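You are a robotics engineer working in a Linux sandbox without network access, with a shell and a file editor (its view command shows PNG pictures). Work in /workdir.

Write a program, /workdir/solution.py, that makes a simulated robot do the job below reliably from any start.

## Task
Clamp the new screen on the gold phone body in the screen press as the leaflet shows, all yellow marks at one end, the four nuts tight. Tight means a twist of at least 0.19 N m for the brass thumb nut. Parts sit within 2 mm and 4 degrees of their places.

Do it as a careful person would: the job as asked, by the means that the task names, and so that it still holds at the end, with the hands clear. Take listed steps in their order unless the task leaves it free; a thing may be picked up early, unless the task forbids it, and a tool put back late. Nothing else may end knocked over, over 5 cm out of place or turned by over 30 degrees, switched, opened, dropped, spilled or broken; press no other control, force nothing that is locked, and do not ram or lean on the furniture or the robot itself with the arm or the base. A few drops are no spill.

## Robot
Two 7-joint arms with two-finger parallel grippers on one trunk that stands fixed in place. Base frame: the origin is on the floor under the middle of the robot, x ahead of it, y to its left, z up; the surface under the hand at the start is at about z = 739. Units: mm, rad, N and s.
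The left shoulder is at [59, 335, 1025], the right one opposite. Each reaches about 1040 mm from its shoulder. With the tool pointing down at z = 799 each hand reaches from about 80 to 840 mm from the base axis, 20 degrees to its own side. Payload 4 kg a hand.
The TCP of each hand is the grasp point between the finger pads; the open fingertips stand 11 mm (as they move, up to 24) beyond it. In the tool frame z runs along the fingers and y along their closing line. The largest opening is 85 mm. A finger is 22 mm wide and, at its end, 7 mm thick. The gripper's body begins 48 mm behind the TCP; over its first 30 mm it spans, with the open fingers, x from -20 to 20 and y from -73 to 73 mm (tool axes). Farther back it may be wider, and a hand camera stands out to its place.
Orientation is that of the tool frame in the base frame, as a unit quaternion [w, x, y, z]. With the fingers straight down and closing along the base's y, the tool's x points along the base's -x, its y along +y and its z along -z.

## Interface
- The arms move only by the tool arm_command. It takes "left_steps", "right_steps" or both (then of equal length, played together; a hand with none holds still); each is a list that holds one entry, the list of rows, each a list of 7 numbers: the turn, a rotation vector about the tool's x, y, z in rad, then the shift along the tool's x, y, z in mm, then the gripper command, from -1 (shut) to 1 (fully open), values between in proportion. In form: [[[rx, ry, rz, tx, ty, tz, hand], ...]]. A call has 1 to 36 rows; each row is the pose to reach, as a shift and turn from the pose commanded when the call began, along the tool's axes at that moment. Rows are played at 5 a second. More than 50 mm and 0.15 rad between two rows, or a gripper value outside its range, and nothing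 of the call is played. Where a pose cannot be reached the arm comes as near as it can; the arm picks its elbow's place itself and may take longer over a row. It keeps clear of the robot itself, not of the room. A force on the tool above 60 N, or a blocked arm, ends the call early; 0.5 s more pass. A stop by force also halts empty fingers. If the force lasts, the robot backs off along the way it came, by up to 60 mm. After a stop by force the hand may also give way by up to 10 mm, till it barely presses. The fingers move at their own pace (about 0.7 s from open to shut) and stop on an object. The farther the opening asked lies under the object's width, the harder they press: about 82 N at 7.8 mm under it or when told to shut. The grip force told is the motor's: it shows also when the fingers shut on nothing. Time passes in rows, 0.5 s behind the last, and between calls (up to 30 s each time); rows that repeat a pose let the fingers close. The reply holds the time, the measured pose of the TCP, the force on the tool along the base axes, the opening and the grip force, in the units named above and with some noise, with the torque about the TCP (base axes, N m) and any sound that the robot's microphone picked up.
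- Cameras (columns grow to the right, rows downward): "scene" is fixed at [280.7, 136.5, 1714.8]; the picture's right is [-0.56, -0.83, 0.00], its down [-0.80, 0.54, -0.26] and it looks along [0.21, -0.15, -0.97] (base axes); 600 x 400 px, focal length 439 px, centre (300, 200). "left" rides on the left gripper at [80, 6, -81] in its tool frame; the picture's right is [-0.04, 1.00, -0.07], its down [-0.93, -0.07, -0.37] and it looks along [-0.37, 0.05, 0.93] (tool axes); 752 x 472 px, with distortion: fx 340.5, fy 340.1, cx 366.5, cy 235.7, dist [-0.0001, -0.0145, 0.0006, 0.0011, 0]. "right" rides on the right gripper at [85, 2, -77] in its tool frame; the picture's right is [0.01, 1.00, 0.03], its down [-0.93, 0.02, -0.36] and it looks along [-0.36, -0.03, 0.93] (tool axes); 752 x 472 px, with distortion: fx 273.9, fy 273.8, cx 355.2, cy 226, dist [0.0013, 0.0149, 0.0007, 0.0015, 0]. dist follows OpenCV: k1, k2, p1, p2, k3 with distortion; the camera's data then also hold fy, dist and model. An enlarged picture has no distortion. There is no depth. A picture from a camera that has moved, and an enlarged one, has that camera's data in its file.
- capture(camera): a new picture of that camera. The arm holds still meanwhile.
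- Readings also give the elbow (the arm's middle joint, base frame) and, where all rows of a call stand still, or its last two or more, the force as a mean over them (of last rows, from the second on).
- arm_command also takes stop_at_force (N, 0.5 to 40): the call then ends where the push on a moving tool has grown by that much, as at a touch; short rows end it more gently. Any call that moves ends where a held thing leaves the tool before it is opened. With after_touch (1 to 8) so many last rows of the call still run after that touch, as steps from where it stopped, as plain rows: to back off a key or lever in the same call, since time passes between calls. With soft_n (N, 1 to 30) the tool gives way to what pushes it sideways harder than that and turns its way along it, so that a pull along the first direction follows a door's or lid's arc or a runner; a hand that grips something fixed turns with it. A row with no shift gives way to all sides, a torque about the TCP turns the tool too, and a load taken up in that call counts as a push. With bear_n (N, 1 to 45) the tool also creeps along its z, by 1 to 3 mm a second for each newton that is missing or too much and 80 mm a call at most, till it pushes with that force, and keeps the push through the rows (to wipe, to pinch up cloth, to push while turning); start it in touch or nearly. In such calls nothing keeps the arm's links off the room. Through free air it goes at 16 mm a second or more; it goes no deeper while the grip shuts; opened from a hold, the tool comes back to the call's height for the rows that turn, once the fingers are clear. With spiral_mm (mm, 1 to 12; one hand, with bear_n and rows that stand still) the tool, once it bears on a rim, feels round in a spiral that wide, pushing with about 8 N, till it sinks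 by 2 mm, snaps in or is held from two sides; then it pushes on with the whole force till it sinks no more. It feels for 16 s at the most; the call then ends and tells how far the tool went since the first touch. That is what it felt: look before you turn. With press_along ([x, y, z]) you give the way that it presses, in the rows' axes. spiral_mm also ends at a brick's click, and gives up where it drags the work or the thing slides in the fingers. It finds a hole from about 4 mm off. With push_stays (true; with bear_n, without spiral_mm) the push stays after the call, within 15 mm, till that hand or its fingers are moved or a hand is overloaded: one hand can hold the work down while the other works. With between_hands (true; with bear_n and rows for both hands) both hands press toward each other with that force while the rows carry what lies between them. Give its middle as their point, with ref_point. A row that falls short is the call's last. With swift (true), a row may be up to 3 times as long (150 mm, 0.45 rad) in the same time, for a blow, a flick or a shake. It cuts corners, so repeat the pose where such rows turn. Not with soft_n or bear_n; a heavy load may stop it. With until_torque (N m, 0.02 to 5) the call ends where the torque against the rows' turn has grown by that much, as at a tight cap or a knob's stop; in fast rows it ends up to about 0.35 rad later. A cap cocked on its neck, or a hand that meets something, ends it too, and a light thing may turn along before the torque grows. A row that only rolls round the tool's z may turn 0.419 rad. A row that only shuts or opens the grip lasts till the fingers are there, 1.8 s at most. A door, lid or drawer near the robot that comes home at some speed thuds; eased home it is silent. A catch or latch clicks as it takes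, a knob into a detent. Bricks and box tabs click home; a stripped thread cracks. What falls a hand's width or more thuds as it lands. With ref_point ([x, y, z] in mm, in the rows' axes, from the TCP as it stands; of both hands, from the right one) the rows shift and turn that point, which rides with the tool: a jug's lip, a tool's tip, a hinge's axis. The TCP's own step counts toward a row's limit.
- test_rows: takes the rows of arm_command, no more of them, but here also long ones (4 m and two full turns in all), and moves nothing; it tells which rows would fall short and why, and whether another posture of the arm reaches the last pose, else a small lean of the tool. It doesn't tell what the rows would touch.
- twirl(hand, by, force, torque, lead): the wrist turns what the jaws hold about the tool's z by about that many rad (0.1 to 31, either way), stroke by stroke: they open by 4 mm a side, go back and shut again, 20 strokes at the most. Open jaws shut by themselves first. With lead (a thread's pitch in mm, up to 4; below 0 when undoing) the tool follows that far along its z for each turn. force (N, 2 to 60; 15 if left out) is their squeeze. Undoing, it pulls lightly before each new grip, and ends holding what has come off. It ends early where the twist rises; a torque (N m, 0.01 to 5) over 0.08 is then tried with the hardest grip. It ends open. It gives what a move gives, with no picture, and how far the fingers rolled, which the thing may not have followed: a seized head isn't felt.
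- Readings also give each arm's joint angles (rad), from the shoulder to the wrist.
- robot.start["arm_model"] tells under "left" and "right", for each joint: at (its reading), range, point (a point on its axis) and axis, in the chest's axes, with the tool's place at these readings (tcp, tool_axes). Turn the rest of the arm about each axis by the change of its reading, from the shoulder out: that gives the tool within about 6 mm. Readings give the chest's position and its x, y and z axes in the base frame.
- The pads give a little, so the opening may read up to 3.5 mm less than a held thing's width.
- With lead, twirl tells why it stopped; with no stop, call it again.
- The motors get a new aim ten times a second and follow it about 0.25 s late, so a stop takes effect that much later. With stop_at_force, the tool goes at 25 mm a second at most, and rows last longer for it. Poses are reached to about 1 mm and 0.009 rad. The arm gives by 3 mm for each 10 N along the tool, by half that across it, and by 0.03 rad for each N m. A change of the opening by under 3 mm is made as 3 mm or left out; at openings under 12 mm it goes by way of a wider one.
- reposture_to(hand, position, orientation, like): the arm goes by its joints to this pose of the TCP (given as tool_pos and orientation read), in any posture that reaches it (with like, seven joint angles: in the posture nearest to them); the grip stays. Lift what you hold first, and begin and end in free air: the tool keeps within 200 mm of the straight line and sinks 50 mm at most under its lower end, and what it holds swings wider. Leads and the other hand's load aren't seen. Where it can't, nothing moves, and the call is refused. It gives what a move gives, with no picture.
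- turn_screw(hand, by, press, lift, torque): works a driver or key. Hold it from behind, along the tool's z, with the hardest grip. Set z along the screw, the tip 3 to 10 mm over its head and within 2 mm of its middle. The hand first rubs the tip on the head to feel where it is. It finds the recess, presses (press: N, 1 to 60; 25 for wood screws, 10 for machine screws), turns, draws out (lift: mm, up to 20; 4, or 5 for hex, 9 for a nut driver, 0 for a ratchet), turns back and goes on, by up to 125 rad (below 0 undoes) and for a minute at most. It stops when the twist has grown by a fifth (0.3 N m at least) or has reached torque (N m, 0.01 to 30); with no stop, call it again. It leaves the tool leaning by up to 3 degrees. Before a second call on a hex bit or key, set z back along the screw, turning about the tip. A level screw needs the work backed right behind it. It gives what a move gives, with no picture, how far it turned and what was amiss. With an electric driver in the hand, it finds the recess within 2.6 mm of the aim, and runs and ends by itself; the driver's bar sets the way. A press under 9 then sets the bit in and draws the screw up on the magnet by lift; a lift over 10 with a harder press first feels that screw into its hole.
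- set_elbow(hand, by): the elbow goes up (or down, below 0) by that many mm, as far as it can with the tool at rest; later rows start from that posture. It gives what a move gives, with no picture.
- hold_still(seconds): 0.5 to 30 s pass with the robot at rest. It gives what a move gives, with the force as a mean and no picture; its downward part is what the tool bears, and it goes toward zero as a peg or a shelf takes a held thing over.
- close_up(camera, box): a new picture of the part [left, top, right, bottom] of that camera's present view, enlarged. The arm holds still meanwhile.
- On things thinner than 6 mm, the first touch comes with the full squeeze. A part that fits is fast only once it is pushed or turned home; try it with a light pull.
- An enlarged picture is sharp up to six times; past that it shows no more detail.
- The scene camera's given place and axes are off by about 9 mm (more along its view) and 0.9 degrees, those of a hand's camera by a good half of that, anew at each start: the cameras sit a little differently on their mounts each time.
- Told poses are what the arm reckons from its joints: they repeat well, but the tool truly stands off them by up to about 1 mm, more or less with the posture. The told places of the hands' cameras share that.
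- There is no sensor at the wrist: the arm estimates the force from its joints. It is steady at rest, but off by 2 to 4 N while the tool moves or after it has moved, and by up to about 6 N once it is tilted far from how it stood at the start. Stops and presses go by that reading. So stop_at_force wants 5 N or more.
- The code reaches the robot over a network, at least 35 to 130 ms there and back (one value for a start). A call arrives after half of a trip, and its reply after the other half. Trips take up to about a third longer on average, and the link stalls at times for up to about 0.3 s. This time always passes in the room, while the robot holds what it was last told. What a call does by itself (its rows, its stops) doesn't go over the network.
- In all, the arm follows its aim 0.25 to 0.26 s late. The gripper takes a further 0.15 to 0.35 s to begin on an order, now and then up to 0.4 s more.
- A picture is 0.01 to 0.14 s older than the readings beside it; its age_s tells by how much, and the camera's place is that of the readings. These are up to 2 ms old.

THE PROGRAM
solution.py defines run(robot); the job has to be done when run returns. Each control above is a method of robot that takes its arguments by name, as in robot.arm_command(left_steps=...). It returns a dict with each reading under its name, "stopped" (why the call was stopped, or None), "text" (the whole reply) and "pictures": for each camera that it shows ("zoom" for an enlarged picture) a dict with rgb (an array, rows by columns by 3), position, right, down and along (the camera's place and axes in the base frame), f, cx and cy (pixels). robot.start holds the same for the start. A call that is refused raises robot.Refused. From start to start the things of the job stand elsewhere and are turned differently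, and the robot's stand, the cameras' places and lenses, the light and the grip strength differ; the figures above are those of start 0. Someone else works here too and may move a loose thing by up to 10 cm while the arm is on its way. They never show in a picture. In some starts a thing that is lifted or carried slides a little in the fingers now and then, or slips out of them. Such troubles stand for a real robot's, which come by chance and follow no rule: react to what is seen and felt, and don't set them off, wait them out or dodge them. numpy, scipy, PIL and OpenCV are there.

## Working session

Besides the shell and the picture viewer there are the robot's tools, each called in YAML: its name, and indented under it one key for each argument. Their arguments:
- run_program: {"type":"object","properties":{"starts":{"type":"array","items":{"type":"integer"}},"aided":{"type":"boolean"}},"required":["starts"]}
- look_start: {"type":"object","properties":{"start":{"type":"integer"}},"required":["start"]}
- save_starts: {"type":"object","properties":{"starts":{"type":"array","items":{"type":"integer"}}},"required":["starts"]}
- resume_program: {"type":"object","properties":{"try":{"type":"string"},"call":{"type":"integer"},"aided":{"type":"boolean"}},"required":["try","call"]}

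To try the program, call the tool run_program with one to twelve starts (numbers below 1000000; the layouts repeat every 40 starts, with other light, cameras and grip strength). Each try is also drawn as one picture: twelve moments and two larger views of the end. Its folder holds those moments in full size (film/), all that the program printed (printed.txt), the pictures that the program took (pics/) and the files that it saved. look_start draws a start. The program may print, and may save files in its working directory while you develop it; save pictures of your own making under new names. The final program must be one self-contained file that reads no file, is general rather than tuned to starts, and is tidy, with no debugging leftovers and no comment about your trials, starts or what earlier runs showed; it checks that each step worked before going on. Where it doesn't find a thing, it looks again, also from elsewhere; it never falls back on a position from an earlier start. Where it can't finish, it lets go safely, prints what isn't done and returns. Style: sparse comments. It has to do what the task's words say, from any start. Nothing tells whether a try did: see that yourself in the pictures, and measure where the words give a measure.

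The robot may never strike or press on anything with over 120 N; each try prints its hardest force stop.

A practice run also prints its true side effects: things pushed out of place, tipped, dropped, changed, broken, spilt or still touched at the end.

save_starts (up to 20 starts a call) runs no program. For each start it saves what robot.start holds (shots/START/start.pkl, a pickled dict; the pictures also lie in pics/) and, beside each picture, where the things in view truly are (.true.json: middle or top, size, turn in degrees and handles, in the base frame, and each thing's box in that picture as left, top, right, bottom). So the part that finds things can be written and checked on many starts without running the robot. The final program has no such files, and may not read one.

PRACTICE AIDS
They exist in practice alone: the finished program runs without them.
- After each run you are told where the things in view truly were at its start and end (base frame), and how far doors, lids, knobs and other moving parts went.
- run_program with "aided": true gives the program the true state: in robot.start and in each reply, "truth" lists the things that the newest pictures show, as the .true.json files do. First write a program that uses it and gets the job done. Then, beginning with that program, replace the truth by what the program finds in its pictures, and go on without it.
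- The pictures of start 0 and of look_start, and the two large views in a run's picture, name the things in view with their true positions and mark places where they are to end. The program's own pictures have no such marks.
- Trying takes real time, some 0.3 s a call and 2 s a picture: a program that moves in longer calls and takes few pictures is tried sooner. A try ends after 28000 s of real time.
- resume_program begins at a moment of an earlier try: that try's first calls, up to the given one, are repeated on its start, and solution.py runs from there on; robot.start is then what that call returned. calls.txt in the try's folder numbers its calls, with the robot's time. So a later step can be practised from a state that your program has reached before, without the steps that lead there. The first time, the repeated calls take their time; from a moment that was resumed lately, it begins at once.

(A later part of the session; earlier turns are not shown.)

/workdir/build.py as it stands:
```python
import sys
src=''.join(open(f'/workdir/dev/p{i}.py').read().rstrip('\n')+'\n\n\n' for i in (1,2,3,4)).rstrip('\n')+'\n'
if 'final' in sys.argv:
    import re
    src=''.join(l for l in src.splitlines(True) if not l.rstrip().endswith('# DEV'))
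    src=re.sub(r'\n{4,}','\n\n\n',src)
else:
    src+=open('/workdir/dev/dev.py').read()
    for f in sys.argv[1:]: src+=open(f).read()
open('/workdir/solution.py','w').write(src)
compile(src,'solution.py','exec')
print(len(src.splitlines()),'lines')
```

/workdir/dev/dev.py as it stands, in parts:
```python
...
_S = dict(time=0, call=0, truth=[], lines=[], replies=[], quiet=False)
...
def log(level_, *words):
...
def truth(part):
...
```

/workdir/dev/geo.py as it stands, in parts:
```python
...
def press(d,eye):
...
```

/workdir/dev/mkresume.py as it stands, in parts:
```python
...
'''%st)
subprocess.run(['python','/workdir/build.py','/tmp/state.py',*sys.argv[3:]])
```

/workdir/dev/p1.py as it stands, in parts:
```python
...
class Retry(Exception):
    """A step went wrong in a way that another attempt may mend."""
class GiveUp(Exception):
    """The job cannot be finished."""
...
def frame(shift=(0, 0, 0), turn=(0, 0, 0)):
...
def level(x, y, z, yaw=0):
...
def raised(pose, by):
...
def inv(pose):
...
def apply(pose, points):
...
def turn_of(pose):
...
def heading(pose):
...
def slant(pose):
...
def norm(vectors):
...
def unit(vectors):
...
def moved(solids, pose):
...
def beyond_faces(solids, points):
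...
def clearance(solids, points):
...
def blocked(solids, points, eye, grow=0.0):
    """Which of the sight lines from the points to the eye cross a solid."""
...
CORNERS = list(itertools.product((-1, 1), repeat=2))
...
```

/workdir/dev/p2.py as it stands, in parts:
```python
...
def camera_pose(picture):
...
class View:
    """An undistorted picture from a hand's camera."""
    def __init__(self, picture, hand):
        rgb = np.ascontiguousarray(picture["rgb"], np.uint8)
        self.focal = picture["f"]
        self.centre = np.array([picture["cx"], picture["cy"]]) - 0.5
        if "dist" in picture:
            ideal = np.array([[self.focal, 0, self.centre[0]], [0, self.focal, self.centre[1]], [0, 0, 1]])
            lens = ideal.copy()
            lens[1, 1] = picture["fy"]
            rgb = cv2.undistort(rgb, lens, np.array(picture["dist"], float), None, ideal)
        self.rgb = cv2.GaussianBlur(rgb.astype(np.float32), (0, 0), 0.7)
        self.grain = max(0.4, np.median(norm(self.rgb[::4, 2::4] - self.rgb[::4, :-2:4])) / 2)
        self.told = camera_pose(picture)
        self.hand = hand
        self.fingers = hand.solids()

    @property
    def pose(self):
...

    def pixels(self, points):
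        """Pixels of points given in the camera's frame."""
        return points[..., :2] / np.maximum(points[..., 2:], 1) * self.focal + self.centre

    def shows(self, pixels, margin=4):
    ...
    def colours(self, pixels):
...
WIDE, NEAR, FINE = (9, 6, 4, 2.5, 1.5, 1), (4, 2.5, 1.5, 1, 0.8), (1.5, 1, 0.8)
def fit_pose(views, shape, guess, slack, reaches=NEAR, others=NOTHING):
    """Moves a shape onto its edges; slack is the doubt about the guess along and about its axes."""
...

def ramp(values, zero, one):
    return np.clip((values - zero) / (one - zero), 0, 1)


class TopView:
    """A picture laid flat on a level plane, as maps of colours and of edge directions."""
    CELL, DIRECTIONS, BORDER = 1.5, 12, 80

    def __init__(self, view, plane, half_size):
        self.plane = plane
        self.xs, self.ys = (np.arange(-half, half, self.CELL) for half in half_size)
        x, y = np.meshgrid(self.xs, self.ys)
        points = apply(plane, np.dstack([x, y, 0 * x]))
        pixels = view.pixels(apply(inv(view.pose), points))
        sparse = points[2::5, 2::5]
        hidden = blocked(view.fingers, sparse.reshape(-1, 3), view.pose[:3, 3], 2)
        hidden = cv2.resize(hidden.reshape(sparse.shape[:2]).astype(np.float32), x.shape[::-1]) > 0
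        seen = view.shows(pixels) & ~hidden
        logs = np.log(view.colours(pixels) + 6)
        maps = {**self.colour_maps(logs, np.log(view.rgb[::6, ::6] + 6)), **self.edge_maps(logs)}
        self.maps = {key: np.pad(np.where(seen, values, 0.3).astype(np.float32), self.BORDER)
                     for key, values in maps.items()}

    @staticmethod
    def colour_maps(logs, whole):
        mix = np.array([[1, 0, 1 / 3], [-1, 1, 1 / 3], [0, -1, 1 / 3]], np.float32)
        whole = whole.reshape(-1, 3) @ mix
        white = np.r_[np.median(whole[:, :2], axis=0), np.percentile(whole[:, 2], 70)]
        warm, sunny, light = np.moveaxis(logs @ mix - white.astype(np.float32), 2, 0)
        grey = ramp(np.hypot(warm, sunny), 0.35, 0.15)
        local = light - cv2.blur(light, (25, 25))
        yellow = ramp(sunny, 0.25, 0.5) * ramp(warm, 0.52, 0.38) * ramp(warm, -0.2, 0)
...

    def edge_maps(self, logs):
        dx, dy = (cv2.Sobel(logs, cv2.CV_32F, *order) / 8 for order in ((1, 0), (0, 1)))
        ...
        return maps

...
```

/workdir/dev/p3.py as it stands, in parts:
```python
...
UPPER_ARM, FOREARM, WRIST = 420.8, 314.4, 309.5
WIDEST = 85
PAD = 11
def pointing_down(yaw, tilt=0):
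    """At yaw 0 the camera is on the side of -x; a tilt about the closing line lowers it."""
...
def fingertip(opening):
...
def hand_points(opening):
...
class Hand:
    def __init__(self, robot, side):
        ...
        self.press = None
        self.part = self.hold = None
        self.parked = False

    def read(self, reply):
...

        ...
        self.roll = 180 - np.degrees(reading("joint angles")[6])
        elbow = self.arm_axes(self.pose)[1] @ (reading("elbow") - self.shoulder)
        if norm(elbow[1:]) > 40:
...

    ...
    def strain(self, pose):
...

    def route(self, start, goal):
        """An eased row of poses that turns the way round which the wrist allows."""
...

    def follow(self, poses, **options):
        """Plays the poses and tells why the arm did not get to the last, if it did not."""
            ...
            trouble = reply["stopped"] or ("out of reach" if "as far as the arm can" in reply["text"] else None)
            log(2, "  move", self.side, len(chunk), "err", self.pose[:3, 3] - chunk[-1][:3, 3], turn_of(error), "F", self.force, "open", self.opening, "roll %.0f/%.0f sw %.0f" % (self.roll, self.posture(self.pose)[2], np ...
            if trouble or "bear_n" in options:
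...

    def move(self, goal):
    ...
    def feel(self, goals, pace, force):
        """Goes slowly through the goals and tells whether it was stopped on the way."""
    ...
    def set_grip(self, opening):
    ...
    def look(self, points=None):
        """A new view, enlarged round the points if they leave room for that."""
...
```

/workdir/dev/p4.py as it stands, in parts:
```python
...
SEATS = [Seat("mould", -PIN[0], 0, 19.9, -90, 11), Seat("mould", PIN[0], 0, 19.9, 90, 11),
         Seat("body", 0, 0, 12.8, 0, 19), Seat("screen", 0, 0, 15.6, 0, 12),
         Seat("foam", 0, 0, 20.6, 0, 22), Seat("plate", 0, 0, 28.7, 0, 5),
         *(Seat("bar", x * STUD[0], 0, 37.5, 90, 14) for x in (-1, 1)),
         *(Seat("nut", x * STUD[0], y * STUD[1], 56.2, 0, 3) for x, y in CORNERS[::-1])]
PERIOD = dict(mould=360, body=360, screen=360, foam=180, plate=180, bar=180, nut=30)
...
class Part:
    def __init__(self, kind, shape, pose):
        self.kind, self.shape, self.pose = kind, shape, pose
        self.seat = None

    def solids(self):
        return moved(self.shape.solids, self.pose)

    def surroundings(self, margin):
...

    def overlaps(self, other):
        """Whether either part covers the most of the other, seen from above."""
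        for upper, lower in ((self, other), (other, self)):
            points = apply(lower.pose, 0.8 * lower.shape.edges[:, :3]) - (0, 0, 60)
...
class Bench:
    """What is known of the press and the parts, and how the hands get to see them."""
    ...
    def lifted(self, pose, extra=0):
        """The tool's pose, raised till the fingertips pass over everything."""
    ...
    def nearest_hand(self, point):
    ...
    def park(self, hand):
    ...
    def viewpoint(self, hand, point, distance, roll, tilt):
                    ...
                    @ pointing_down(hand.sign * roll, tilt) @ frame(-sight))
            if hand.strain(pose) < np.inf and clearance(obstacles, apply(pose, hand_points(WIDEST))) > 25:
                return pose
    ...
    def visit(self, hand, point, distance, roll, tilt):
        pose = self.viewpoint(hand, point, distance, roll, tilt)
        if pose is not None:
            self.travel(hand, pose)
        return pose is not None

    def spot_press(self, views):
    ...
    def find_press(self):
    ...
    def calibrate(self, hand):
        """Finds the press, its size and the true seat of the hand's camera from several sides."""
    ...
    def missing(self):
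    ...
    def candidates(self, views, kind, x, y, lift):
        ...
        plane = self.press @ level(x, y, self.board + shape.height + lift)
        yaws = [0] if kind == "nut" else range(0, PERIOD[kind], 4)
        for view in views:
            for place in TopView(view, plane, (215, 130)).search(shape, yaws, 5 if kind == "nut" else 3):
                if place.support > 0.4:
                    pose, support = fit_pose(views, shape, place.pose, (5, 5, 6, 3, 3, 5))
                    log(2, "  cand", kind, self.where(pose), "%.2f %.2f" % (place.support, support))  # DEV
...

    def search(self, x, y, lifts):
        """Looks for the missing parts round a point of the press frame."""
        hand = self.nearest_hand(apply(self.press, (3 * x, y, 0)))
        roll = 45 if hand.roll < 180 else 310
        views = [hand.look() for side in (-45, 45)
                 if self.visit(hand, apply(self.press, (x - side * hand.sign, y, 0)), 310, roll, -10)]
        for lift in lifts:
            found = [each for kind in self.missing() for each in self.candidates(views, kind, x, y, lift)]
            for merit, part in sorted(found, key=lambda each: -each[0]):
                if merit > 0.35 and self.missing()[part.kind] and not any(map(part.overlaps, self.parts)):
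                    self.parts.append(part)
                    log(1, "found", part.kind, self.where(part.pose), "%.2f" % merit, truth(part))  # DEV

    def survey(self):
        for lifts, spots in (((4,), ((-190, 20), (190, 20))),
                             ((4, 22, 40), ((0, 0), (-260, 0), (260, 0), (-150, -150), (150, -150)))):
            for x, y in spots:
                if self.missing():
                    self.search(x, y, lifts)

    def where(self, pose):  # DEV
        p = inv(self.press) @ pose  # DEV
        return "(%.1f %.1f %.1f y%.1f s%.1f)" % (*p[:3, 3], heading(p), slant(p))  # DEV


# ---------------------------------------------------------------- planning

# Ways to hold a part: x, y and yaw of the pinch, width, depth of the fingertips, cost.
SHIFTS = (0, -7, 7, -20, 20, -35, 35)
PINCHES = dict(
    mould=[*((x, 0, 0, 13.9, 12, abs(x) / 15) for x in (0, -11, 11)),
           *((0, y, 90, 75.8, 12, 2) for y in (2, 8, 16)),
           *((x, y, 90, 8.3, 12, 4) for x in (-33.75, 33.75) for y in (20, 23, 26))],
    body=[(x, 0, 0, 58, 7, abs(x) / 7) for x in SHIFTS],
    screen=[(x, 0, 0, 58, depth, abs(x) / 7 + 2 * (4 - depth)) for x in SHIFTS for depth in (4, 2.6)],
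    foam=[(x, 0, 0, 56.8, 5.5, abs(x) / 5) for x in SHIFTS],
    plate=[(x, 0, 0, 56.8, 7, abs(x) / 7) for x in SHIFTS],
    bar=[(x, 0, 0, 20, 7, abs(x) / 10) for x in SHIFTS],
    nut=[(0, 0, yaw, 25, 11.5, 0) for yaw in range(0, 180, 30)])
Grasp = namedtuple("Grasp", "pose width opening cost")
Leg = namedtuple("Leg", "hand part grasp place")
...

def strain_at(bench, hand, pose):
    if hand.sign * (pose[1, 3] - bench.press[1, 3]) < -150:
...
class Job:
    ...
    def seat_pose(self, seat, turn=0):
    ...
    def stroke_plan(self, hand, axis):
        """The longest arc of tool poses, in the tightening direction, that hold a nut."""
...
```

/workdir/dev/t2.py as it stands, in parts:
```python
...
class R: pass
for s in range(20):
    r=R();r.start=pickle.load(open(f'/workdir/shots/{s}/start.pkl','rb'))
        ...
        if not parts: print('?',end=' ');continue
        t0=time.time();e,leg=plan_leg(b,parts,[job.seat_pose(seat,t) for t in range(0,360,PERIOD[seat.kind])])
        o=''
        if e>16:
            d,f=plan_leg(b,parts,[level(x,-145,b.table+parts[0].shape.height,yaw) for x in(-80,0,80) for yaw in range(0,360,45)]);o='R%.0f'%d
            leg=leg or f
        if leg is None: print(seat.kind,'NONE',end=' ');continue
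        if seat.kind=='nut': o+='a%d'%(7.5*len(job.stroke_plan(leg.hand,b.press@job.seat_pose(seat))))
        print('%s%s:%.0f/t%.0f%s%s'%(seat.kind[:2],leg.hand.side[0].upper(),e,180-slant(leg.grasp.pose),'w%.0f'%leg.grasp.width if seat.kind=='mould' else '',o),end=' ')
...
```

View /tmp/m.png

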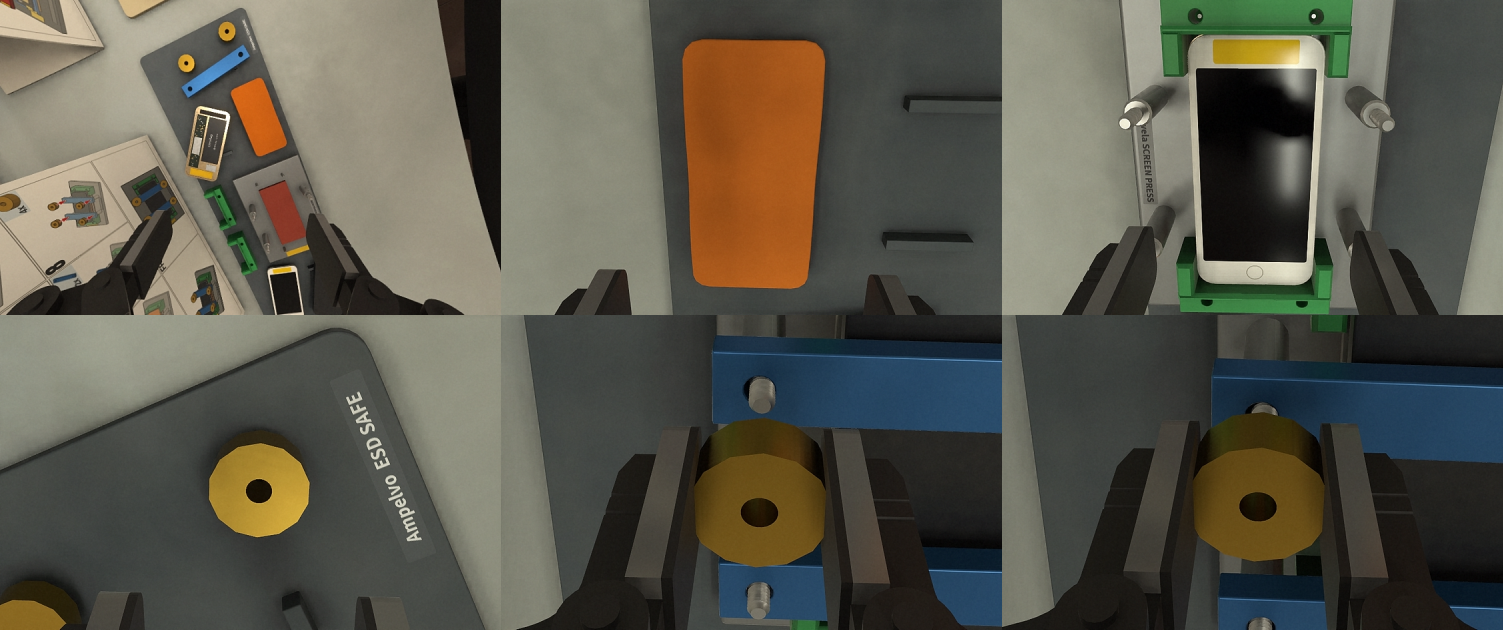

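```bash
cd /workdir && cp -r dev /tmp/dev_backup1 && python - <<'E'
import re
s=open('dev/p2.py').read()
s=s.replace('''        self.told = camera_pose(picture)
        self.hand = hand
''','''        self.told = camera_pose(picture)
        tones = self.tones(self.rgb[::6, ::6].reshape(-1, 3))
        self.white = np.r_[np.median(tones[:, :2], axis=0), np.percentile(tones[:, 2], 70)]
        self.hand = hand
''')
s=s.replace('''    def pixels(self, points):
        """Pixels''','''    @staticmethod
    def tones(rgb):
        """Red over green, green over blue, and brightness, all as logarithms."""
        return np.log(rgb + 6) @ np.array([[1, 0, 1 / 3], [-1, 1, 1 / 3], [0, -1, 1 / 3]])

    def pixels(self, points):
        """Pixels''')
a=s.index('    @staticmethod\n    def colour_maps');b=s.index('    def edge_maps')
s=s[:a]+s[b:]
s=s.replace('''        logs = np.log(view.colours(pixels) + 6)
        maps = {**self.colour_maps(logs, np.log(view.rgb[::6, ::6] + 6)), **self.edge_maps(logs)}
''','''        rgb = view.colours(pixels)
        maps = {**colour_maps(rgb, view.white), **self.edge_maps(np.log(rgb + 6))}
''')
s=s.replace('''class TopView:''','''def colour_maps(rgb, white):
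    warm, sunny, light = np.moveaxis(View.tones(rgb) - white, 2, 0)
    grey = ramp(np.hypot(warm, sunny), 0.35, 0.15)
    local = light - cv2.blur(light, (25, 25))
    yellow = ramp(sunny, 0.25, 0.5) * ramp(warm, 0.52, 0.38) * ramp(warm, -0.2, 0)
    return dict(grey=grey, black=grey * ramp(light, 0, -0.4),
                light=ramp(local, -0.1, 0.15), dark=ramp(local, 0.3, 0.05),
                yellow=cv2.dilate(yellow, np.ones((3, 3))), red=ramp(warm, 0.2, 0.4),
                orange=ramp(warm, 0.28, 0.42) * ramp(sunny, 0.3, 0.55),
                green=ramp(warm, -0.15, -0.35) * ramp(sunny, 0.1, 0.25),
                blue=ramp(warm, -0.1, -0.3) * ramp(sunny, -0.05, -0.2))


def colour_share(view, shape, pose, others):
    """How much of a shape's main patch of colour is seen where the pose puts it."""
    colour, points = shape.patches[0]
    points = apply(pose, np.c_[points, np.zeros(len(points))])
    pixels = view.pixels(apply(inv(view.pose), points))
    seen = view.shows(pixels) & ~blocked(np.r_[view.fingers, others], points, view.pose[:3, 3])
    rgb = view.colours(pixels[None])
    return colour_maps(rgb, view.hand.first_view.white)[colour][0, seen].sum() / max(seen.sum(), 1)


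class TopView:''')
open('dev/p2.py','w').write(s)

s=open('dev/p3.py').read()
a=s.index('        elbow = self.arm_axes');b=s.index('    def strain')
s=s[:a]+'''
    def pinches(self):
        return self.opening > self.grip + 2

    def posture(self, pose):
        """The arm's stretch, the wrist's bend and the last joint's roll, with the elbow up."""
        wrist = apply(pose, (0, 0, -WRIST)) - self.shoulder
        stretch, out = norm(wrist), unit(wrist)
        ahead = min((UPPER_ARM ** 2 - FOREARM ** 2 + stretch ** 2) / (2 * stretch), UPPER_ARM)
        elbow = ahead * out + np.sqrt(UPPER_ARM ** 2 - ahead ** 2) * unit((0, 0, 1) - out[2] * out)
        x, y, z = unit(elbow - wrist) @ pose[:3, :3]
        return stretch, np.degrees(np.arccos(-z)), self.sign * np.degrees(np.arctan2(y, x)) % 360

'''+s[b:]
s=s.replace(''' "roll %.0f/%.0f sw %.0f" % (self.roll, self.posture(self.pose)[2], np.degrees(np.arctan2(*self.swivel))),''',''' "T", self.torque[2], "roll %.0f/%.0f" % (self.roll, self.posture(self.pose)[2]),''')
s=s.replace('''    def route(self, start, goal):''','''    def reaches(self, pose):
        return self.strain(pose) < np.inf

    def route(self, start, goal):''')
open('dev/p3.py','w').write(s)

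s=open('dev/p4.py').read()
s=s.replace('hand.strain(pose) < np.inf and clearance','hand.reaches(pose) and clearance')
s=s.replace('''        self.seat = None

    def solids(self):
        return moved(self.shape''','''        self.seat = None
        self.failures = Counter()

    def solids(self):
        return moved(self.shape''')
a=s.index('    def search(self, x, y, lifts)');b=s.index('    def where(self')
s=s[:a]+'''    def search(self, x, y, lifts):
        """Looks for the missing parts round a point of the press frame, at heights over the board."""
        hand = self.nearest_hand(apply(self.press, (3 * x, y, 0)))
        roll = 45 if hand.roll < 180 else 310
        views = [hand.look() for side in (-45, 45)
                 if self.visit(hand, apply(self.press, (x - side * hand.sign, y, 0)), 310, roll, -10)]
        found = [each for kind, lift in itertools.product(self.missing(), lifts)
                 for each in self.candidates(views, kind, x, y, lift)]
        for merit, part in sorted(found, key=lambda each: -each[0]):
            if merit > 0.35 and self.missing()[part.kind] and not any(map(part.clashes, self.parts)):
                self.parts.append(part)
                log(1, "found", part.kind, self.where(part.pose), "%.2f" % merit, truth(part))  # DEV

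    def survey(self, *hints):
        spots = [apply(inv(self.press), point)[:2] for point in hints]
        for x, y in [*spots, (0, 20), (-240, 0), (240, 0), (-150, -150), (150, -150)]:
            if self.missing():
                self.search(x, y, (2, 16, 30, 44, 56))

    def forget(self, part):
        self.parts.remove(part)
        self.survey(part.pose[:3, 3])

    def on_press(self, part):
        return all(np.abs(apply(inv(self.press), part.pose[:3, 3])[:2]) < (95, 65))

    def free_places(self, part):
        """Places on the table in front of the board."""
        others = self.solids([part])
        places = [level(x, -145, self.table + part.shape.height, yaw)
                  for x in (-160, -80, 0, 80, 160) for yaw in range(0, 360, 45)]
        return [place for place in places
                if clearance(others, apply(self.press @ place, part.shape.edges[::4, :3])) > 30]

    def press_in(self, view):
        """The press as this view shows it, which cancels the errors of the arm's posture."""
        others = np.concatenate([part.solids() for part in self.parts])
        known = view.hand.press
        pose, support = fit_pose([view], self.press_shape, known, (1, 1, 0.3, 0.05, 0.05, 0.2), NEAR[1:], others)
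        log(2, "  press", "%.2f" % support, (inv(known) @ pose)[:3, 3], turn_of(inv(known) @ pose))  # DEV
        return pose if support > 0.6 and norm((pose - known)[:3, 3]) < 2.5 else known

'''+s[b:]
s=s.replace('''    def overlaps(self, other):
        """Whether either part covers the most of the other, seen from above."""
''','''    def clashes(self, other):
        """Whether two sightings claim the same room."""
        if self.kind != other.kind and self.pose[2, 3] - other.pose[2, 3] > 0.6 * self.shape.height:
            return False
''')
s=s.replace('''        if pose is not None:
            self.travel(hand, pose)
        return pose is not None
''','''        if pose is None:
            return False
        hand.grip = WIDEST
        try:
            self.travel(hand, pose)
        except Retry as trouble:
            print(trouble)
            return False
        return True
''')
a=s.index('# ---------------------------------------------------------------- planning')
open('dev/p4.py','w').write(s[:a].rstrip('\n')+'\n')
s=open('build.py').read().replace('(1,2,3,4)','(1,2,3,4,5)');open('build.py','w').write(s)
E
cat > dev/p5.py <<'E'
# ---------------------------------------------------------------- planning

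# Ways to hold a part: x, y and yaw of the pinch, width, depth of the fingertips, cost.
SHIFTS = (0, -7, 7, -20, 20, -35, 35)
PINCHES = dict(
    mould=[*((x, 0, 0, 13.9, 12, abs(x) / 15) for x in (0, -11, 11)),
           *((0, y, 90, 75.8, 12, 2) for y in (2, 8, 16)),
           *((x, y, 90, 8.3, 12, 4) for x in (-33.75, 33.75) for y in (20, 23, 26))],
    body=[(x, 0, 0, 58, 7, abs(x) / 7) for x in SHIFTS],
    screen=[(x, 0, 0, 58, depth, abs(x) / 7 + 2 * (4 - depth)) for x in SHIFTS for depth in (4, 2.6)],
    foam=[(x, 0, 0, 56.8, 5.5, abs(x) / 5) for x in SHIFTS],
    plate=[(x, 0, 0, 56.8, 7, abs(x) / 7) for x in SHIFTS],
    bar=[(x, 0, 0, 20, 7, abs(x) / 10) for x in SHIFTS],
    nut=[(0, 0, yaw, 25, 11.5, 0) for yaw in range(0, 180, 30)])
TILTS = (0, -7, 7, -14, 14, -21, 21, -28, 28)
Grasp = namedtuple("Grasp", "pinch pose width opening cost")
Leg = namedtuple("Leg", "hand part grasp place")


def pinch_pose(pinch, scale, flip, tilt):
    x, y, yaw, width, depth, _ = pinch
    tips = (x * scale, y * scale, PAD * abs(np.sin(np.radians(tilt))) - depth * scale)
    return frame(tips) @ pointing_down(yaw + flip, tilt) @ frame((0, 0, -fingertip(width * scale)))


def grasps(part, scale):
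    for pinch, flip, tilt in itertools.product(PINCHES[part.kind], (0, 180), TILTS):
        width = pinch[3] * scale
        cost = pinch[5] + 2 * part.failures[pinch]
        cost += abs(tilt) / 7 * (1.5 if tilt > 0 else 1) * (2 if part.shape.height < 6 else 1)
        for opening in {min(int(width + spare), WIDEST) for spare in (11, 6)}:
            if opening > width + 4:
                yield Grasp(pinch, pinch_pose(pinch, scale, flip, tilt), width, opening,
                            cost + max(0, width + 10 - opening) / 2)


def crowding(obstacles, pose, opening):
    points = apply(pose, hand_points(opening))
    near = obstacles[beyond_faces(obstacles, points[::8]).max(1).min(1) < 30]
    gap = clearance(near, points) if len(near) else 30
    return max(0, 4 - gap) if gap > 0.7 else np.inf


def strain_at(bench, hand, pose):
    if hand.sign * (pose[1, 3] - bench.press[1, 3]) < -150:
        return np.inf
    return max(hand.strain(pose), hand.strain(bench.lifted(pose, 5)))


def plan_leg(bench, parts, places):
    """The easiest way to take one of the parts to one of the places of the press frame."""
    options, obstacles = [], bench.obstacles()
    for hand, part in itertools.product(bench.hands, parts):
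        for grasp in grasps(part, bench.scale):
            start = part.pose @ grasp.pose
            effort = grasp.cost + 0.7 * hand.parked + strain_at(bench, hand, start)
            if effort == np.inf:
                continue
            roll = hand.posture(start)[2]
            effort += crowding(obstacles, start, grasp.opening) + abs(roll - hand.roll) / 300
            for place in places if effort < np.inf else ():
                end = bench.press @ place @ grasp.pose
                way = norm((end - start)[:2, 3]) / 100 + abs(hand.posture(end)[2] - roll) / 150
                options.append((effort + way + strain_at(bench, hand, end), Leg(hand, part, grasp, place)))
    least, best = np.inf, None
    for effort, leg in sorted(options, key=lambda option: option[0]):
        if effort >= least:
            break
        start, end = (pose @ leg.grasp.pose for pose in (leg.part.pose, bench.press @ leg.place))
        effort += crowding(bench.obstacles([leg.part]), end, int(leg.grasp.width + 7))
        if effort < least and all(map(leg.hand.reaches, leg.hand.route(bench.lifted(start), bench.lifted(end)))):
            least, best = effort, leg
    log(1, "plan", parts[0].kind, "%.1f" % least, *([best.hand.side, "tilt %.0f" % (180 - slant(best.grasp.pose)), "w %.0f/%d" % best.grasp[2:4], best.grasp.pose[:3, 3], "rolls", [int(best.hand.posture(p @ best.grasp.pose)[2]) for p in (best.part.pose, bench.press @ best.place)]] if best else []))  # DEV
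    return least, best


ARC_STEP = 7.5


def turning_arc(hand, axis, grasp_pose):
    """The longest row of reachable tool poses that turns a nut clockwise."""
    poses = [axis @ level(0, 0, 0, -yaw) @ grasp_pose for yaw in np.arange(0, 720, ARC_STEP)]
    arcs = [list(arc) for easy, arc in itertools.groupby(poses, hand.reaches) if easy]
    return max(arcs, key=len, default=[])


def nearest_index(arc, pose):
    return int(np.argmin([norm(turn_of(inv(pose) @ each)) for each in arc]))


# --------------------------------------------------------------------- job

BUNCHED = 22
NUT_TRAVEL = 4.7
TIGHT = 0.3
NUDGES = ((0, 0), (0, 0), (0.8, 0), (-0.8, 0), (0, 0.8), (0, -0.8))


class Lost(Retry):
    """A part is not where it was thought to be."""


class Job:
    def __init__(self, robot):
        self.robot = robot
        self.bench = Bench(robot)

    def work(self):
        bench = self.bench
        bench.find_press()
        for hand in bench.hands[::-1]:
            bench.calibrate(hand)
            bench.search(-190 * hand.sign, 20, (4,))
        bench.survey()
        for seat in SEATS:
            self.fill(seat)

    def seat_places(self, seat):
        return [level(*self.bench.scale * np.array(seat[1:4]), seat.yaw + turn)
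                for turn in range(0, 360, PERIOD[seat.kind])]

    def choose(self, seat):
        """The next leg, and whether it ends in the seat or only at a better place for a new grasp."""
        bench = self.bench
        if not bench.loose(seat.kind):
            bench.survey()
        parts = bench.loose(seat.kind)
        if not parts:
            raise GiveUp(f"no {seat.kind} was found")
        parts = list(filter(bench.on_press, parts)) or parts
        effort, leg = plan_leg(bench, parts, self.seat_places(seat))
        if effort > 16 + 10 * sum(part.detours for part in parts) or leg is None:
            detour, first = plan_leg(bench, parts, bench.free_places(parts[0].shape))
            if detour + 6 < effort:
                first.part.detours += 1
                return first, False
        if leg is None:
            raise GiveUp(f"the {seat.kind} cannot be reached")
        return leg, True

    def fill(self, seat):
        for _ in range(9):
            leg, direct = self.choose(seat)
            try:
                self.pick(leg)
                if not direct:
                    self.set_down(leg.hand, leg.place, 4, 3)
                    self.release(leg.hand)
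                    continue
                if seat.kind == "nut":
                    self.screw_on(leg.hand, leg.place)
                    leg = leg._replace(place=raised(leg.place, -NUT_TRAVEL * self.bench.scale))
                else:
                    self.set_down(leg.hand, leg.place, seat.entry * self.bench.scale)
                    self.release(leg.hand)
                self.check_seat(leg)
                leg.part.seat = seat
                return
            except (Retry, self.robot.Refused) as trouble:
                print(f"Trying the {seat.kind} again: {trouble}")
                log(0, "RETRY", seat.kind, trouble)  # DEV
                self.free(leg.hand)
                if isinstance(trouble, Lost):
                    self.bench.forget(leg.part)
        raise GiveUp(f"the {seat.kind} could not be fitted")

    def locate(self, hand, part):
        """Measures a part that lies under the hand."""
        bench = self.bench
        points = part.surroundings(14)
        view = hand.look(np.r_[points, bench.landmarks()] if bench.on_press(part) else points)
        others = bench.solids([part])
        guesses = [part.pose @ frame((x, 0, 0)) for x in (0, -6, 6)]
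        pose, support = best_fit(view, part.shape, guesses, (5, 5, 1.5, 2, 2, 5), others)
        share = colour_share(view, part.shape, pose, others)
        log(1, "locate", part.kind, bench.where(pose), "%.2f c%.2f" % (support, share), (inv(part.pose) @ pose)[:3, 3], turn_of(inv(part.pose) @ pose), truth(Part(part.kind, part.shape, pose)))  # DEV
        if support < 0.55 or share < 0.3:
            raise Lost("it is not where it was")
        part.pose = pose
        return view

    def check_seat(self, leg):
        view = self.locate(leg.hand, leg.part)
        error = inv(self.bench.press_in(view) @ leg.place) @ leg.part.pose
        log(0, "placed", leg.part.kind, "off", error[:3, 3], turn_of(error))  # DEV
        if leg.part.kind == "nut" and _S.get("quick"):  # DEV
            return  # DEV
        askew = leg.part.kind != "nut" and max(abs(heading(error)), slant(error)) > 3
        if askew or norm(error[:2, 3]) > 1.8 or abs(error[2, 3]) > 2.5:
            raise Retry("it does not sit in its place")

    def pick(self, leg):
        bench, (hand, part, grasp, _) = self.bench, leg
        expected = part.pose @ grasp.pose
        hand.grip = grasp.opening
        bench.travel(hand, bench.lifted(expected))
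        self.locate(hand, part)
        goal = part.pose @ grasp.pose
        if norm((goal - expected)[:3, 3]) > 6 or norm(turn_of(inv(expected) @ goal)) > 6:
            raise Retry("it lies differently")
        part.failures[grasp.pinch] += 1
        short = goal @ frame((0, 0, -12))
        if hand.feel([raised(short, 25), short, goal], 5, 9) and hand.pose[2, 3] > goal[2, 3] + 1.5:
            raise Retry("the fingers met something")
        if part.kind == "foam":
            self.bunch_up(leg)
        else:
            hand.set_grip(grasp.width - (5.5 if part.kind == "nut" else 4.5))
            log(1, "gripped", part.kind, "%.1f" % grasp.width, hand.opening, hand.force, hand.pose[:3, 3] - goal[:3, 3])  # DEV
            if abs(hand.opening - grasp.width) > 2.5:
                hand.set_grip(grasp.opening)
                raise Retry("the fingers did not get hold")
            hand.hold = inv(grasp.pose)
        hand.part, hand.grasp = part, grasp
        if hand.feel([hand.aim @ frame((0, 0, -15))], 5, 20):
            self.check_hold(hand)
            self.release(hand)
            raise Retry("it is stuck")
        part.failures[grasp.pinch] -= 1

    def bunch_up(self, leg):
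        """The foam is too limp for a pinch, so the fingertips skim its bed and gather it."""
        bench, (hand, part, grasp, _) = self.bench, leg
        narrow, grazing = BUNCHED * bench.scale, 50 * bench.scale
        if bench.on_press(part):
            hand.follow([raised(hand.aim, 0.5 + fingertip(grazing) - fingertip(grasp.width))])
        else:
            hand.feel([raised(hand.aim, -20)], 1.5, 6)
            hand.follow([raised(hand.aim, fingertip(grazing) - fingertip(grasp.opening))])
        for _ in range(4):
            hand.set_grip(grazing)
            if not hand.pinches():
                break
            hand.set_grip(grasp.opening)
            hand.follow([raised(hand.aim, 1.2)])
        else:
            raise Retry("something hard lies between the fingers")
        for opening in np.linspace(grazing, narrow, 3)[1:]:
            hand.set_grip(opening)
        log(1, "bunched", hand.opening, hand.force, truth(part))  # DEV
        hand.hold = inv(grasp.pose @ frame((0, 0, fingertip(grasp.width) - fingertip(narrow) - 2)))

    def check_hold(self, hand):
        hand.part.pose = hand.pose @ hand.hold
        if hand.part.kind != "foam" and not hand.pinches():
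            hand.part = None
            raise Lost("it slipped out of the fingers")

    def carry(self, hand, pose):
        """Takes the held part over the pose, clear of everything."""
        droop = 25 * (hand.part.kind == "foam")
        try:
            for goal in (hand.aim, pose @ inv(hand.hold)):
                hand.move(self.bench.lifted(goal, droop))
        finally:
            self.check_hold(hand)

    def sight(self, hand, landmarks=()):
        """Measures how the part lies in the fingers."""
        self.check_hold(hand)
        part = hand.part
        view = hand.look([*part.surroundings(12), *landmarks])
        others = self.bench.solids([part])
        if part.kind == "foam":
            share = colour_share(view, part.shape, part.pose, others)
            log(1, "sight foam c%.2f" % share, truth(part))  # DEV
            if share < 0.3:
                hand.part = None
                raise Lost("it slipped out of the fingers")
            return view
        closing = np.abs(hand.hold[1, :3]) > 0.7
        slack = np.r_[np.where(closing, 0.5, 2), np.where(closing, 5, 1)]
        guesses = [hand.pose @ frame((x, 0, 0), (0, turn, 0)) @ hand.hold
                   for x, turn in itertools.product((0, -6, 6), (0, -8, 8))]
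        pose, support = best_fit(view, part.shape, guesses, slack, others)
        log(1, "sight", part.kind, "%.2f c%.2f" % (support, colour_share(view, part.shape, pose, others)), (inv(part.pose) @ pose)[:3, 3], turn_of(inv(part.pose) @ pose), truth(Part(part.kind, part.shape, pose)))  # DEV
        if support < 0.5:
            raise Retry("it lies askew in the fingers")
        part.pose, hand.hold = pose, hand.mount @ inv(view.told) @ pose
        return view

    def set_down(self, hand, place, entry, allowance=1.7):
        """Lowers the held part until it rests at the place, and returns its pose there."""
        bench = self.bench
        self.carry(hand, hand.press @ place)
        target = bench.press_in(self.sight(hand, bench.landmarks())) @ place
        overrun = 0 if hand.part.kind == "foam" else 3
        for x, y in NUDGES:
            hand.feel([raised(target @ inv(hand.hold), entry + 4)], 5, 10)
            self.sight(hand)
            goal = target @ frame((x, y, 0)) @ inv(hand.hold)
            hand.feel([raised(goal, entry + 2), raised(goal, -overrun)], 2, 8)
            for _ in range(3):
                self.check_hold(hand)
                height = hand.pose[2, 3] - goal[2, 3]
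                log(1, "down", hand.part.kind, hand.pose[:3, 3] - goal[:3, 3], hand.force)  # DEV
                if height < allowance:
                    hand.part.pose = target
                    return target
                hand.feel([raised(hand.aim, -height - overrun)], 1.5, 7)
        raise Retry("it does not go in")

    def release(self, hand):
        for opening in np.linspace(hand.grip, hand.grasp.width + 7, 4 if hand.part.kind == "foam" else 2)[1:]:
            hand.set_grip(opening)
        hand.part = None
        self.withdraw(hand)

    def withdraw(self, hand):
        if self.bench.lifted(hand.aim)[2, 3] > hand.aim[2, 3] + 4:
            back = hand.aim @ frame((0, 0, -10))
            hand.follow([back, *hand.route(back, self.bench.lifted(back))])

    def free(self, hand):
        """Lays down what the hand still holds, and lifts it clear."""
        bench = self.bench
        if hand.part:
            def effort(place):
                pose = bench.press @ place @ inv(hand.hold)
                return (strain_at(bench, hand, pose) + abs(hand.posture(pose)[2] - hand.roll) / 90
                        + norm((pose - hand.pose)[:3, 3]) / 100)

            for place in sorted(bench.free_places(hand.part.shape), key=effort)[:9:4]:
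                try:
                    self.carry(hand, bench.press @ place)
                    hand.feel([raised(bench.press @ place @ inv(hand.hold), -6)], 4, 6)
                    self.check_hold(hand)
                    self.release(hand)
                except (Retry, self.robot.Refused) as trouble:
                    print(f"While laying a part down: {trouble}")
                if not hand.part:
                    break
            else:
                raise GiveUp(f"the {hand.part.kind} cannot be laid down")
        self.withdraw(hand)

    def screw_on(self, hand, place):
        bench, nut = self.bench, hand.part
        arc = turning_arc(hand, hand.press @ place, inv(hand.hold))
        start = arc[max(0, min(nearest_index(arc, hand.aim), len(arc) - 26))]
        axis = self.set_down(hand, inv(hand.press) @ start @ hand.hold, 3 * bench.scale)
        arc = turning_arc(hand, axis, inv(axis) @ raised(hand.aim, -1.5))
        at = nearest_index(arc, hand.aim)
        hand.follow([*hand.route(hand.aim, arc[at]), *arc[at + 1:at + 26]], until_torque=TIGHT)
        self.check_hold(hand)
        hand.part, nut.pose = None, axis
        hand.set_grip(hand.grasp.width + 8)
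        arcs = [turning_arc(hand, axis, pinch_pose(PINCHES["nut"][0], bench.scale, 0, tilt))
                for tilt in (0, -12, -20, -27)]
        arc = max(arcs, key=lambda arc: len(arc) + (slant(arc[0]) / 4 if arc else 0))
        log(1, "arc", len(arc) * ARC_STEP, 180 - slant(arc[0]))  # DEV
        self.run_down(hand, arc, axis, nut)
        nut.pose = raised(axis, -NUT_TRAVEL * bench.scale)
        if _S.get("quick"):  # DEV
            nut.pose = raised(axis, -1)  # DEV
        self.withdraw(hand)

    def run_down(self, hand, arc, axis, nut):
        """Turns the nut stroke by stroke until it is tight."""
        width, travel = hand.grasp.width, NUT_TRAVEL * self.bench.scale
        stride = 3 if slant(inv(axis) @ arc[0]) > 179 else 1
        at, turned = nearest_index(arc, hand.aim), 120
        hand.move(arc[at])
        for _ in range(40):
            if _S.get("quick") and _:  # DEV
                return  # DEV
            stroke = [raised(pose, -min(turned / 360, travel)) for pose in arc]
            hand.follow(stroke[:at + 1:stride][::-1])
            hand.set_grip(width - 7)
            if not hand.pinches():
                hand.set_grip(width + 8)
                raise Lost("it came off the stud")
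            resisted = hand.follow(stroke[stride::stride], until_torque=TIGHT)
            at = nearest_index(arc, hand.aim)
            turned += at * ARC_STEP
            log(1, "stroke", at * ARC_STEP, turned, (resisted or "")[:60], hand.opening, hand.force, hand.torque, truth(nut))  # DEV
            twists = self.pull_up(hand, axis) if resisted and at < len(arc) - 4 else []
            hand.set_grip(width + 8)
            if twists:  # DEV
                log(0, "twist", turned, np.array(twists), hand.torque[2], truth(nut))  # DEV
            if twists and np.mean(twists[-2:]) - hand.torque[2] > TIGHT:
                return
            if turned > 3000:
                break
            at = nearest_index(arc, hand.aim)
            if resisted:
                hand.move(stroke[at])
        raise Retry("it does not get tight")

    def pull_up(self, hand, axis):
        """Turns on in small steps with the hardest grip, and returns the twists felt."""
        hand.set_grip(0)
        twists = []
        while len(twists) < 5 and (len(twists) < 2 or np.mean(twists[-2:]) < TIGHT + 0.15):
            hand.follow([axis @ level(0, 0, 0, -yaw) @ inv(axis) @ hand.aim for yaw in (3, 6)])
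            twists.append(hand.torque[2])
        return twists


def run(robot):
    job = Job(robot)
    try:
        job.work()
    except (GiveUp, Retry, robot.Refused) as reason:
        filled = [part.seat for part in job.bench.parts]
        print(f"Not done, as {reason}. Still to fit:", ", ".join(seat.kind for seat in SEATS if seat not in filled))
    for hand in job.bench.hands:
        try:
            job.free(hand)
            job.bench.park(hand)
        except (GiveUp, Retry, robot.Refused) as reason:
            print(f"The {hand.side} hand is not clear, as {reason}.")
E
python - <<'E'
s=open('/workdir/dev/p4.py').read()
s=s.replace('''    def free_places(self, part):
        """Places on the table in front of the board."""
        others = self.solids([part])
        places = [level(x, -145, self.table + part.shape.height, yaw)
                  for x in (-160, -80, 0, 80, 160) for yaw in range(0, 360, 45)]
        return [place for place in places
                if clearance(others, apply(self.press @ place, part.shape.edges[::4, :3])) > 30]
''','''    def loose(self, kind):
        return [part for part in self.parts if part.kind == kind and not part.seat]

    def free_places(self, shape):
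        """Places on the table in front of the board."""
        others = self.solids([hand.part for hand in self.hands])
        places = [level(x, -145, self.table + shape.height, yaw)
                  for x in (-160, -80, 0, 80, 160) for yaw in range(0, 360, 45)]
        return [place for place in places
                if clearance(others, apply(self.press @ place, shape.edges[::4, :3])) > 30]

    def landmarks(self):
        return apply(self.press, [(50 * i, 58 * j, z) for i, j in CORNERS for z in (10, 46)])
''')
s=s.replace("fit_pose(views, shape, place.pose, (5, 5, 6, 3, 3, 5))","fit_pose(views, shape, place.pose, (5, 5, 6, lean, lean, 5))")
s=s.replace('''        yaws = [0] if kind == "nut" else range(0, PERIOD[kind], 4)
''','''        yaws, lean = ([0], 0.3) if kind == "nut" else (range(0, PERIOD[kind], 4), 3)
''')
open('/workdir/dev/p4.py','w').write(s)
s=open('/workdir/dev/p2.py').read()
s=s.replace('''def ramp(''','''def best_fit(view, shape, guesses, slack, others):
    """The fit from the first guess, unless another guess gives a clearly better one."""
    first, *rest = (fit_pose([view], shape, guess, slack, NEAR, others) for guess in guesses)
    rival = max(rest, key=lambda fit: fit.support)
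    return rival if rival.support > first.support + 0.08 else first


def ramp(''')
open('/workdir/dev/p2.py','w').write(s)
s=open('/workdir/dev/p3.py').read()
s=s.replace("self.part = self.hold = None","self.part = self.grasp = self.hold = None")
open('/workdir/dev/p3.py','w').write(s)
s=open('/workdir/dev/t2.py').read()
s=s.replace("[job.seat_pose(seat,t) for t in range(0,360,PERIOD[seat.kind])]","job.seat_places(seat)")
s=s.replace("[level(x,-145,b.table+parts[0].shape.height,yaw) for x in(-80,0,80) for yaw in range(0,360,45)]","b.free_places(parts[0].shape)")
s=s.replace("len(job.stroke_plan(leg.hand,b.press@job.seat_pose(seat)))","max(len(turning_arc(leg.hand,b.press@job.seat_places(seat)[0],pinch_pose(PINCHES['nut'][0],b.scale,0,t))) for t in(0,-12,-20,-27))")
s=s.replace("job.seat_pose(seat)","job.seat_places(seat)[0]").replace("for s in range(20):","for s in map(int,sys.argv[1:] or range(20)):")
open('/workdir/dev/t2.py','w').write(s)
E
echo '_S["quick"]=True' > dev/quick.py; python build.py && python dev/t2.py
```

```text
1392 lines
0 [560.  27. 758.] sc 1.00 [-5. -1. -2.] 1.1s | 5 4 5 4 moL:3/t0w14 moR:4/t0w14 boR:2/t0 scL:3/t0 foR:2/t0 plL:2/t0 baL:3/t0 baR:3/t0 nuR:3/t0a315 nuR:3/t0a322 nuL:3/t0a322 nuL:3/t0a322 5.8s
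1 [682. -78. 750.] sc 1.08 [-23. -16.  20.] 1.0s | 5 4 5 4 moR:10/t21w15 moR:inf/t21w9R11 boL:8/t14 scL:inf/t14R10 foR:2/t0 plR:2/t0 baR:4/t0 baL:7/t14 nuR:4/t7a322 nuR:3/t0a315 nuL:6/t14a127 nuL:3/t0a322 4.9s
2 [659. -98. 766.] sc 1.06 [-10.  13.  19.] 0.9s | 5 4 5 4 moR:10/t7w80 moR:12/t14w80 boL:8/t14 scL:inf/t28R15 foR:2/t0 plR:2/t0 baR:4/t0 baL:6/t14 nuR:3/t0a322 nuR:3/t0a322 nuL:6/t14a135 nuL:3/t0a322 4.4s
3 [547. -49. 769.] sc 1.04 [-3. -4. 13.] 0.9s | 5 4 5 4 moL:4/t0w15 moR:6/t0w15 boR:3/t0 scL:2/t0 foR:2/t0 plL:2/t0 baL:3/t0 baR:3/t0 nuR:3/t0a322 nuR:3/t0a322 nuL:3/t0a315 nuL:3/t0a322 5.1s
4 [546. -71. 767.] sc 0.99 [-8. -2.  7.] 0.9s | 5 4 5 4 moR:4/t0w14 moR:3/t0w14 boL:3/t0 scL:3/t0 foR:2/t0 plR:2/t0 baL:3/t0 baR:3/t0 nuR:3/t0a322 nuR:3/t0a315 nuL:3/t0a322 nuL:3/t0a315 5.5s
5 [608.  29. 754.] sc 1.01 [-1. -2.  3.] 0.9s | 5 4 5 4 moL:5/t7w14 moR:5/t0w14 boR:2/t0 scL:2/t0 foR:2/t0 plL:2/t0 baL:3/t0 baR:4/t0 nuR:3/t0a322 nuR:3/t0a322 nuL:3/t0a322 nuL:3/t0a315 5.2s
6 [547.  55. 757.] sc 1.02 [-2. -4.  8.] 0.9s | 5 4 5 4 moL:4/t0w14 moR:5/t0w77 boL:3/t0 scL:3/t0 foR:2/t0 plR:2/t0 baL:3/t0 baR:3/t0 nuR:3/t0a322 nuR:3/t0a315 nuL:3/t0a322 nuL:3/t0a315 5.1s
7 [606. -59. 758.] sc 0.93 [ 16. -10. -22.] 0.9s | 5 4 5 4 moR:5/t0w13 moR:7/t7w71 boL:3/t0 scL:2/t0 foR:2/t0 plR:2/t0 baL:3/t0 baR:3/t0 nuR:3/t0a315 nuR:4/t0a322 nuL:4/t0a322 nuL:4/t0a315 4.9s
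8 [674. -59. 753.] sc 0.96 [ 11. -10. -21.] 0.9s | 5 4 5 4 moR:7/t14w73 moR:8/t14w73 boL:4/t7 scL:inf/t7R8 foR:2/t0 plR:2/t0 baR:4/t0 baL:6/t14 nuR:5/t0a322 nuR:4/t0a315 nuL:6/t14a142 nuL:4/t0a322 5.0s
9 [611.  42. 757.] sc 1.08 [-8. 26. 16.] 1.0s | 5 4 5 4 moL:5/t0w15 moR:8/t7w15 boL:3/t0 scL:3/t0 foR:2/t0 plR:2/t0 baR:4/t0 baL:6/t0 nuR:4/t0a322 nuR:3/t0a322 nuL:3/t0a322 nuL:3/t0a322 5.0s
10 [636. -18. 758.] sc 0.99 [-2.  5. -8.] 0.9s | 5 4 5 4 moR:6/t7w75 moL:6/t14w14 boR:4/t0 scL:2/t0 foR:2/t0 plL:2/t0 baL:3/t0 baR:3/t0 nuR:3/t0a322 nuR:3/t0a322 nuL:4/t0a322 nuL:3/t0a315 5.3s
11 [546.  27. 753.] sc 0.98 [-2.  4. -5.] 1.0s | 5 4 5 4 moL:3/t0w14 moR:3/t0w14 boL:2/t0 scL:3/t0 foR:2/t0 plR:3/t0 baL:3/t0 baR:3/t0 nuR:3/t0a322 nuR:3/t0a315 nuL:3/t0a322 nuL:3/t0a315 5.8s
12 [559.  26. 756.] sc 0.93 [  8. -14. -20.] 1.1s | 5 4 5 4 moL:4/t0w13 moR:4/t0w70 boL:3/t0 scL:3/t0 foR:2/t0 plR:2/t0 baL:3/t0 baR:3/t0 nuR:3/t0a315 nuR:3/t0a322 nuL:3/t0a322 nuL:3/t0a322 6.3s
13 [668. -46. 768.] sc 1.03 [-11.  -2.  12.] 1.2s | 5 4 5 4 moR:7/t14w14 moL:8/t21w14 boR:4/t0 scL:8/t7 foR:2/t0 plL:4/t7 baL:4/t7 baR:3/t0 nuR:4/t7a322 nuR:3/t0a322 nuL:5/t14a150 nuL:3/t0a315 6.1s
14 [666. -28. 758.] sc 1.00 3.332295784691907 2.5s | 5 4 5 4 moL:8/t14w76 moR:6/t7w76 boR:3/t0 scL:5/t0 foR:2/t0 plL:3/t0 baL:3/t0 baR:3/t0 nuR:4/t0a322 nuR:4/t0a315 nuL:5/t7a165 nuL:3/t0a322 7.4s
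15 [630. -88. 768.] sc 0.94 [ 13.   5. -22.] 1.0s | 5 4 5 4 moR:6/t0w13 moR:6/t7w71 boL:5/t0 scL:4/t0 foR:2/t0 plR:2/t0 baR:4/t0 baL:5/t7 nuR:3/t0a322 nuR:4/t0a322 nuL:5/t7a157 nuL:4/t0a322 7.7s
16 [660.  -2. 749.] sc 0.95 [ 12.  -6. -25.] 1.2s | 5 4 5 4 moR:7/t14w72 moL:7/t14w72 boL:3/t0 scL:2/t0 foR:7/t0 plR:2/t0 baL:3/t0 baR:3/t0 nuR:4/t7a315 nuR:3/t0a322 nuL:4/t7a322 nuL:3/t0a322 6.2s
17 [690. -21. 760.] sc 0.95 [ 17. -10. -24.] 1.1s | 5 4 5 4 moR:9/t21w72 moR:6/t14w72 boR:5/t0 screen NONE foR:3/t0 plL:4/t7 baL:4/t7 baR:4/t0 nuR:5/t7a165 nuR:4/t0a322 nuL:6/t14a142 nuL:4/t0a322 5.2s
18 [641.  90. 762.] sc 0.98 [-6. -7. -7.] 1.1s | 5 4 5 4 moL:5/t7w74 moL:6/t14w74 boL:4/t0 scL:3/t0 foR:5/t7 plR:5/t14 baL:3/t0 baR:5/t7 nuL:4/t0a315 nuR:3/t0a315 nuL:3/t0a322 nuR:5/t0a322 7.0s
19 [624. 106. 766.] sc 0.95 [ 17.  -9. -39.] 1.0s | 5 4 5 4 moL:5/t7w13 moL:6/t7w72 boR:4/t7 scL:2/t0 foR:5/t7 plL:2/t0 baL:3/t0 baR:4/t7 nuL:4/t0a322 nuR:3/t0a322 nuL:3/t0a322 nuR:4/t0a322 5.6s
```

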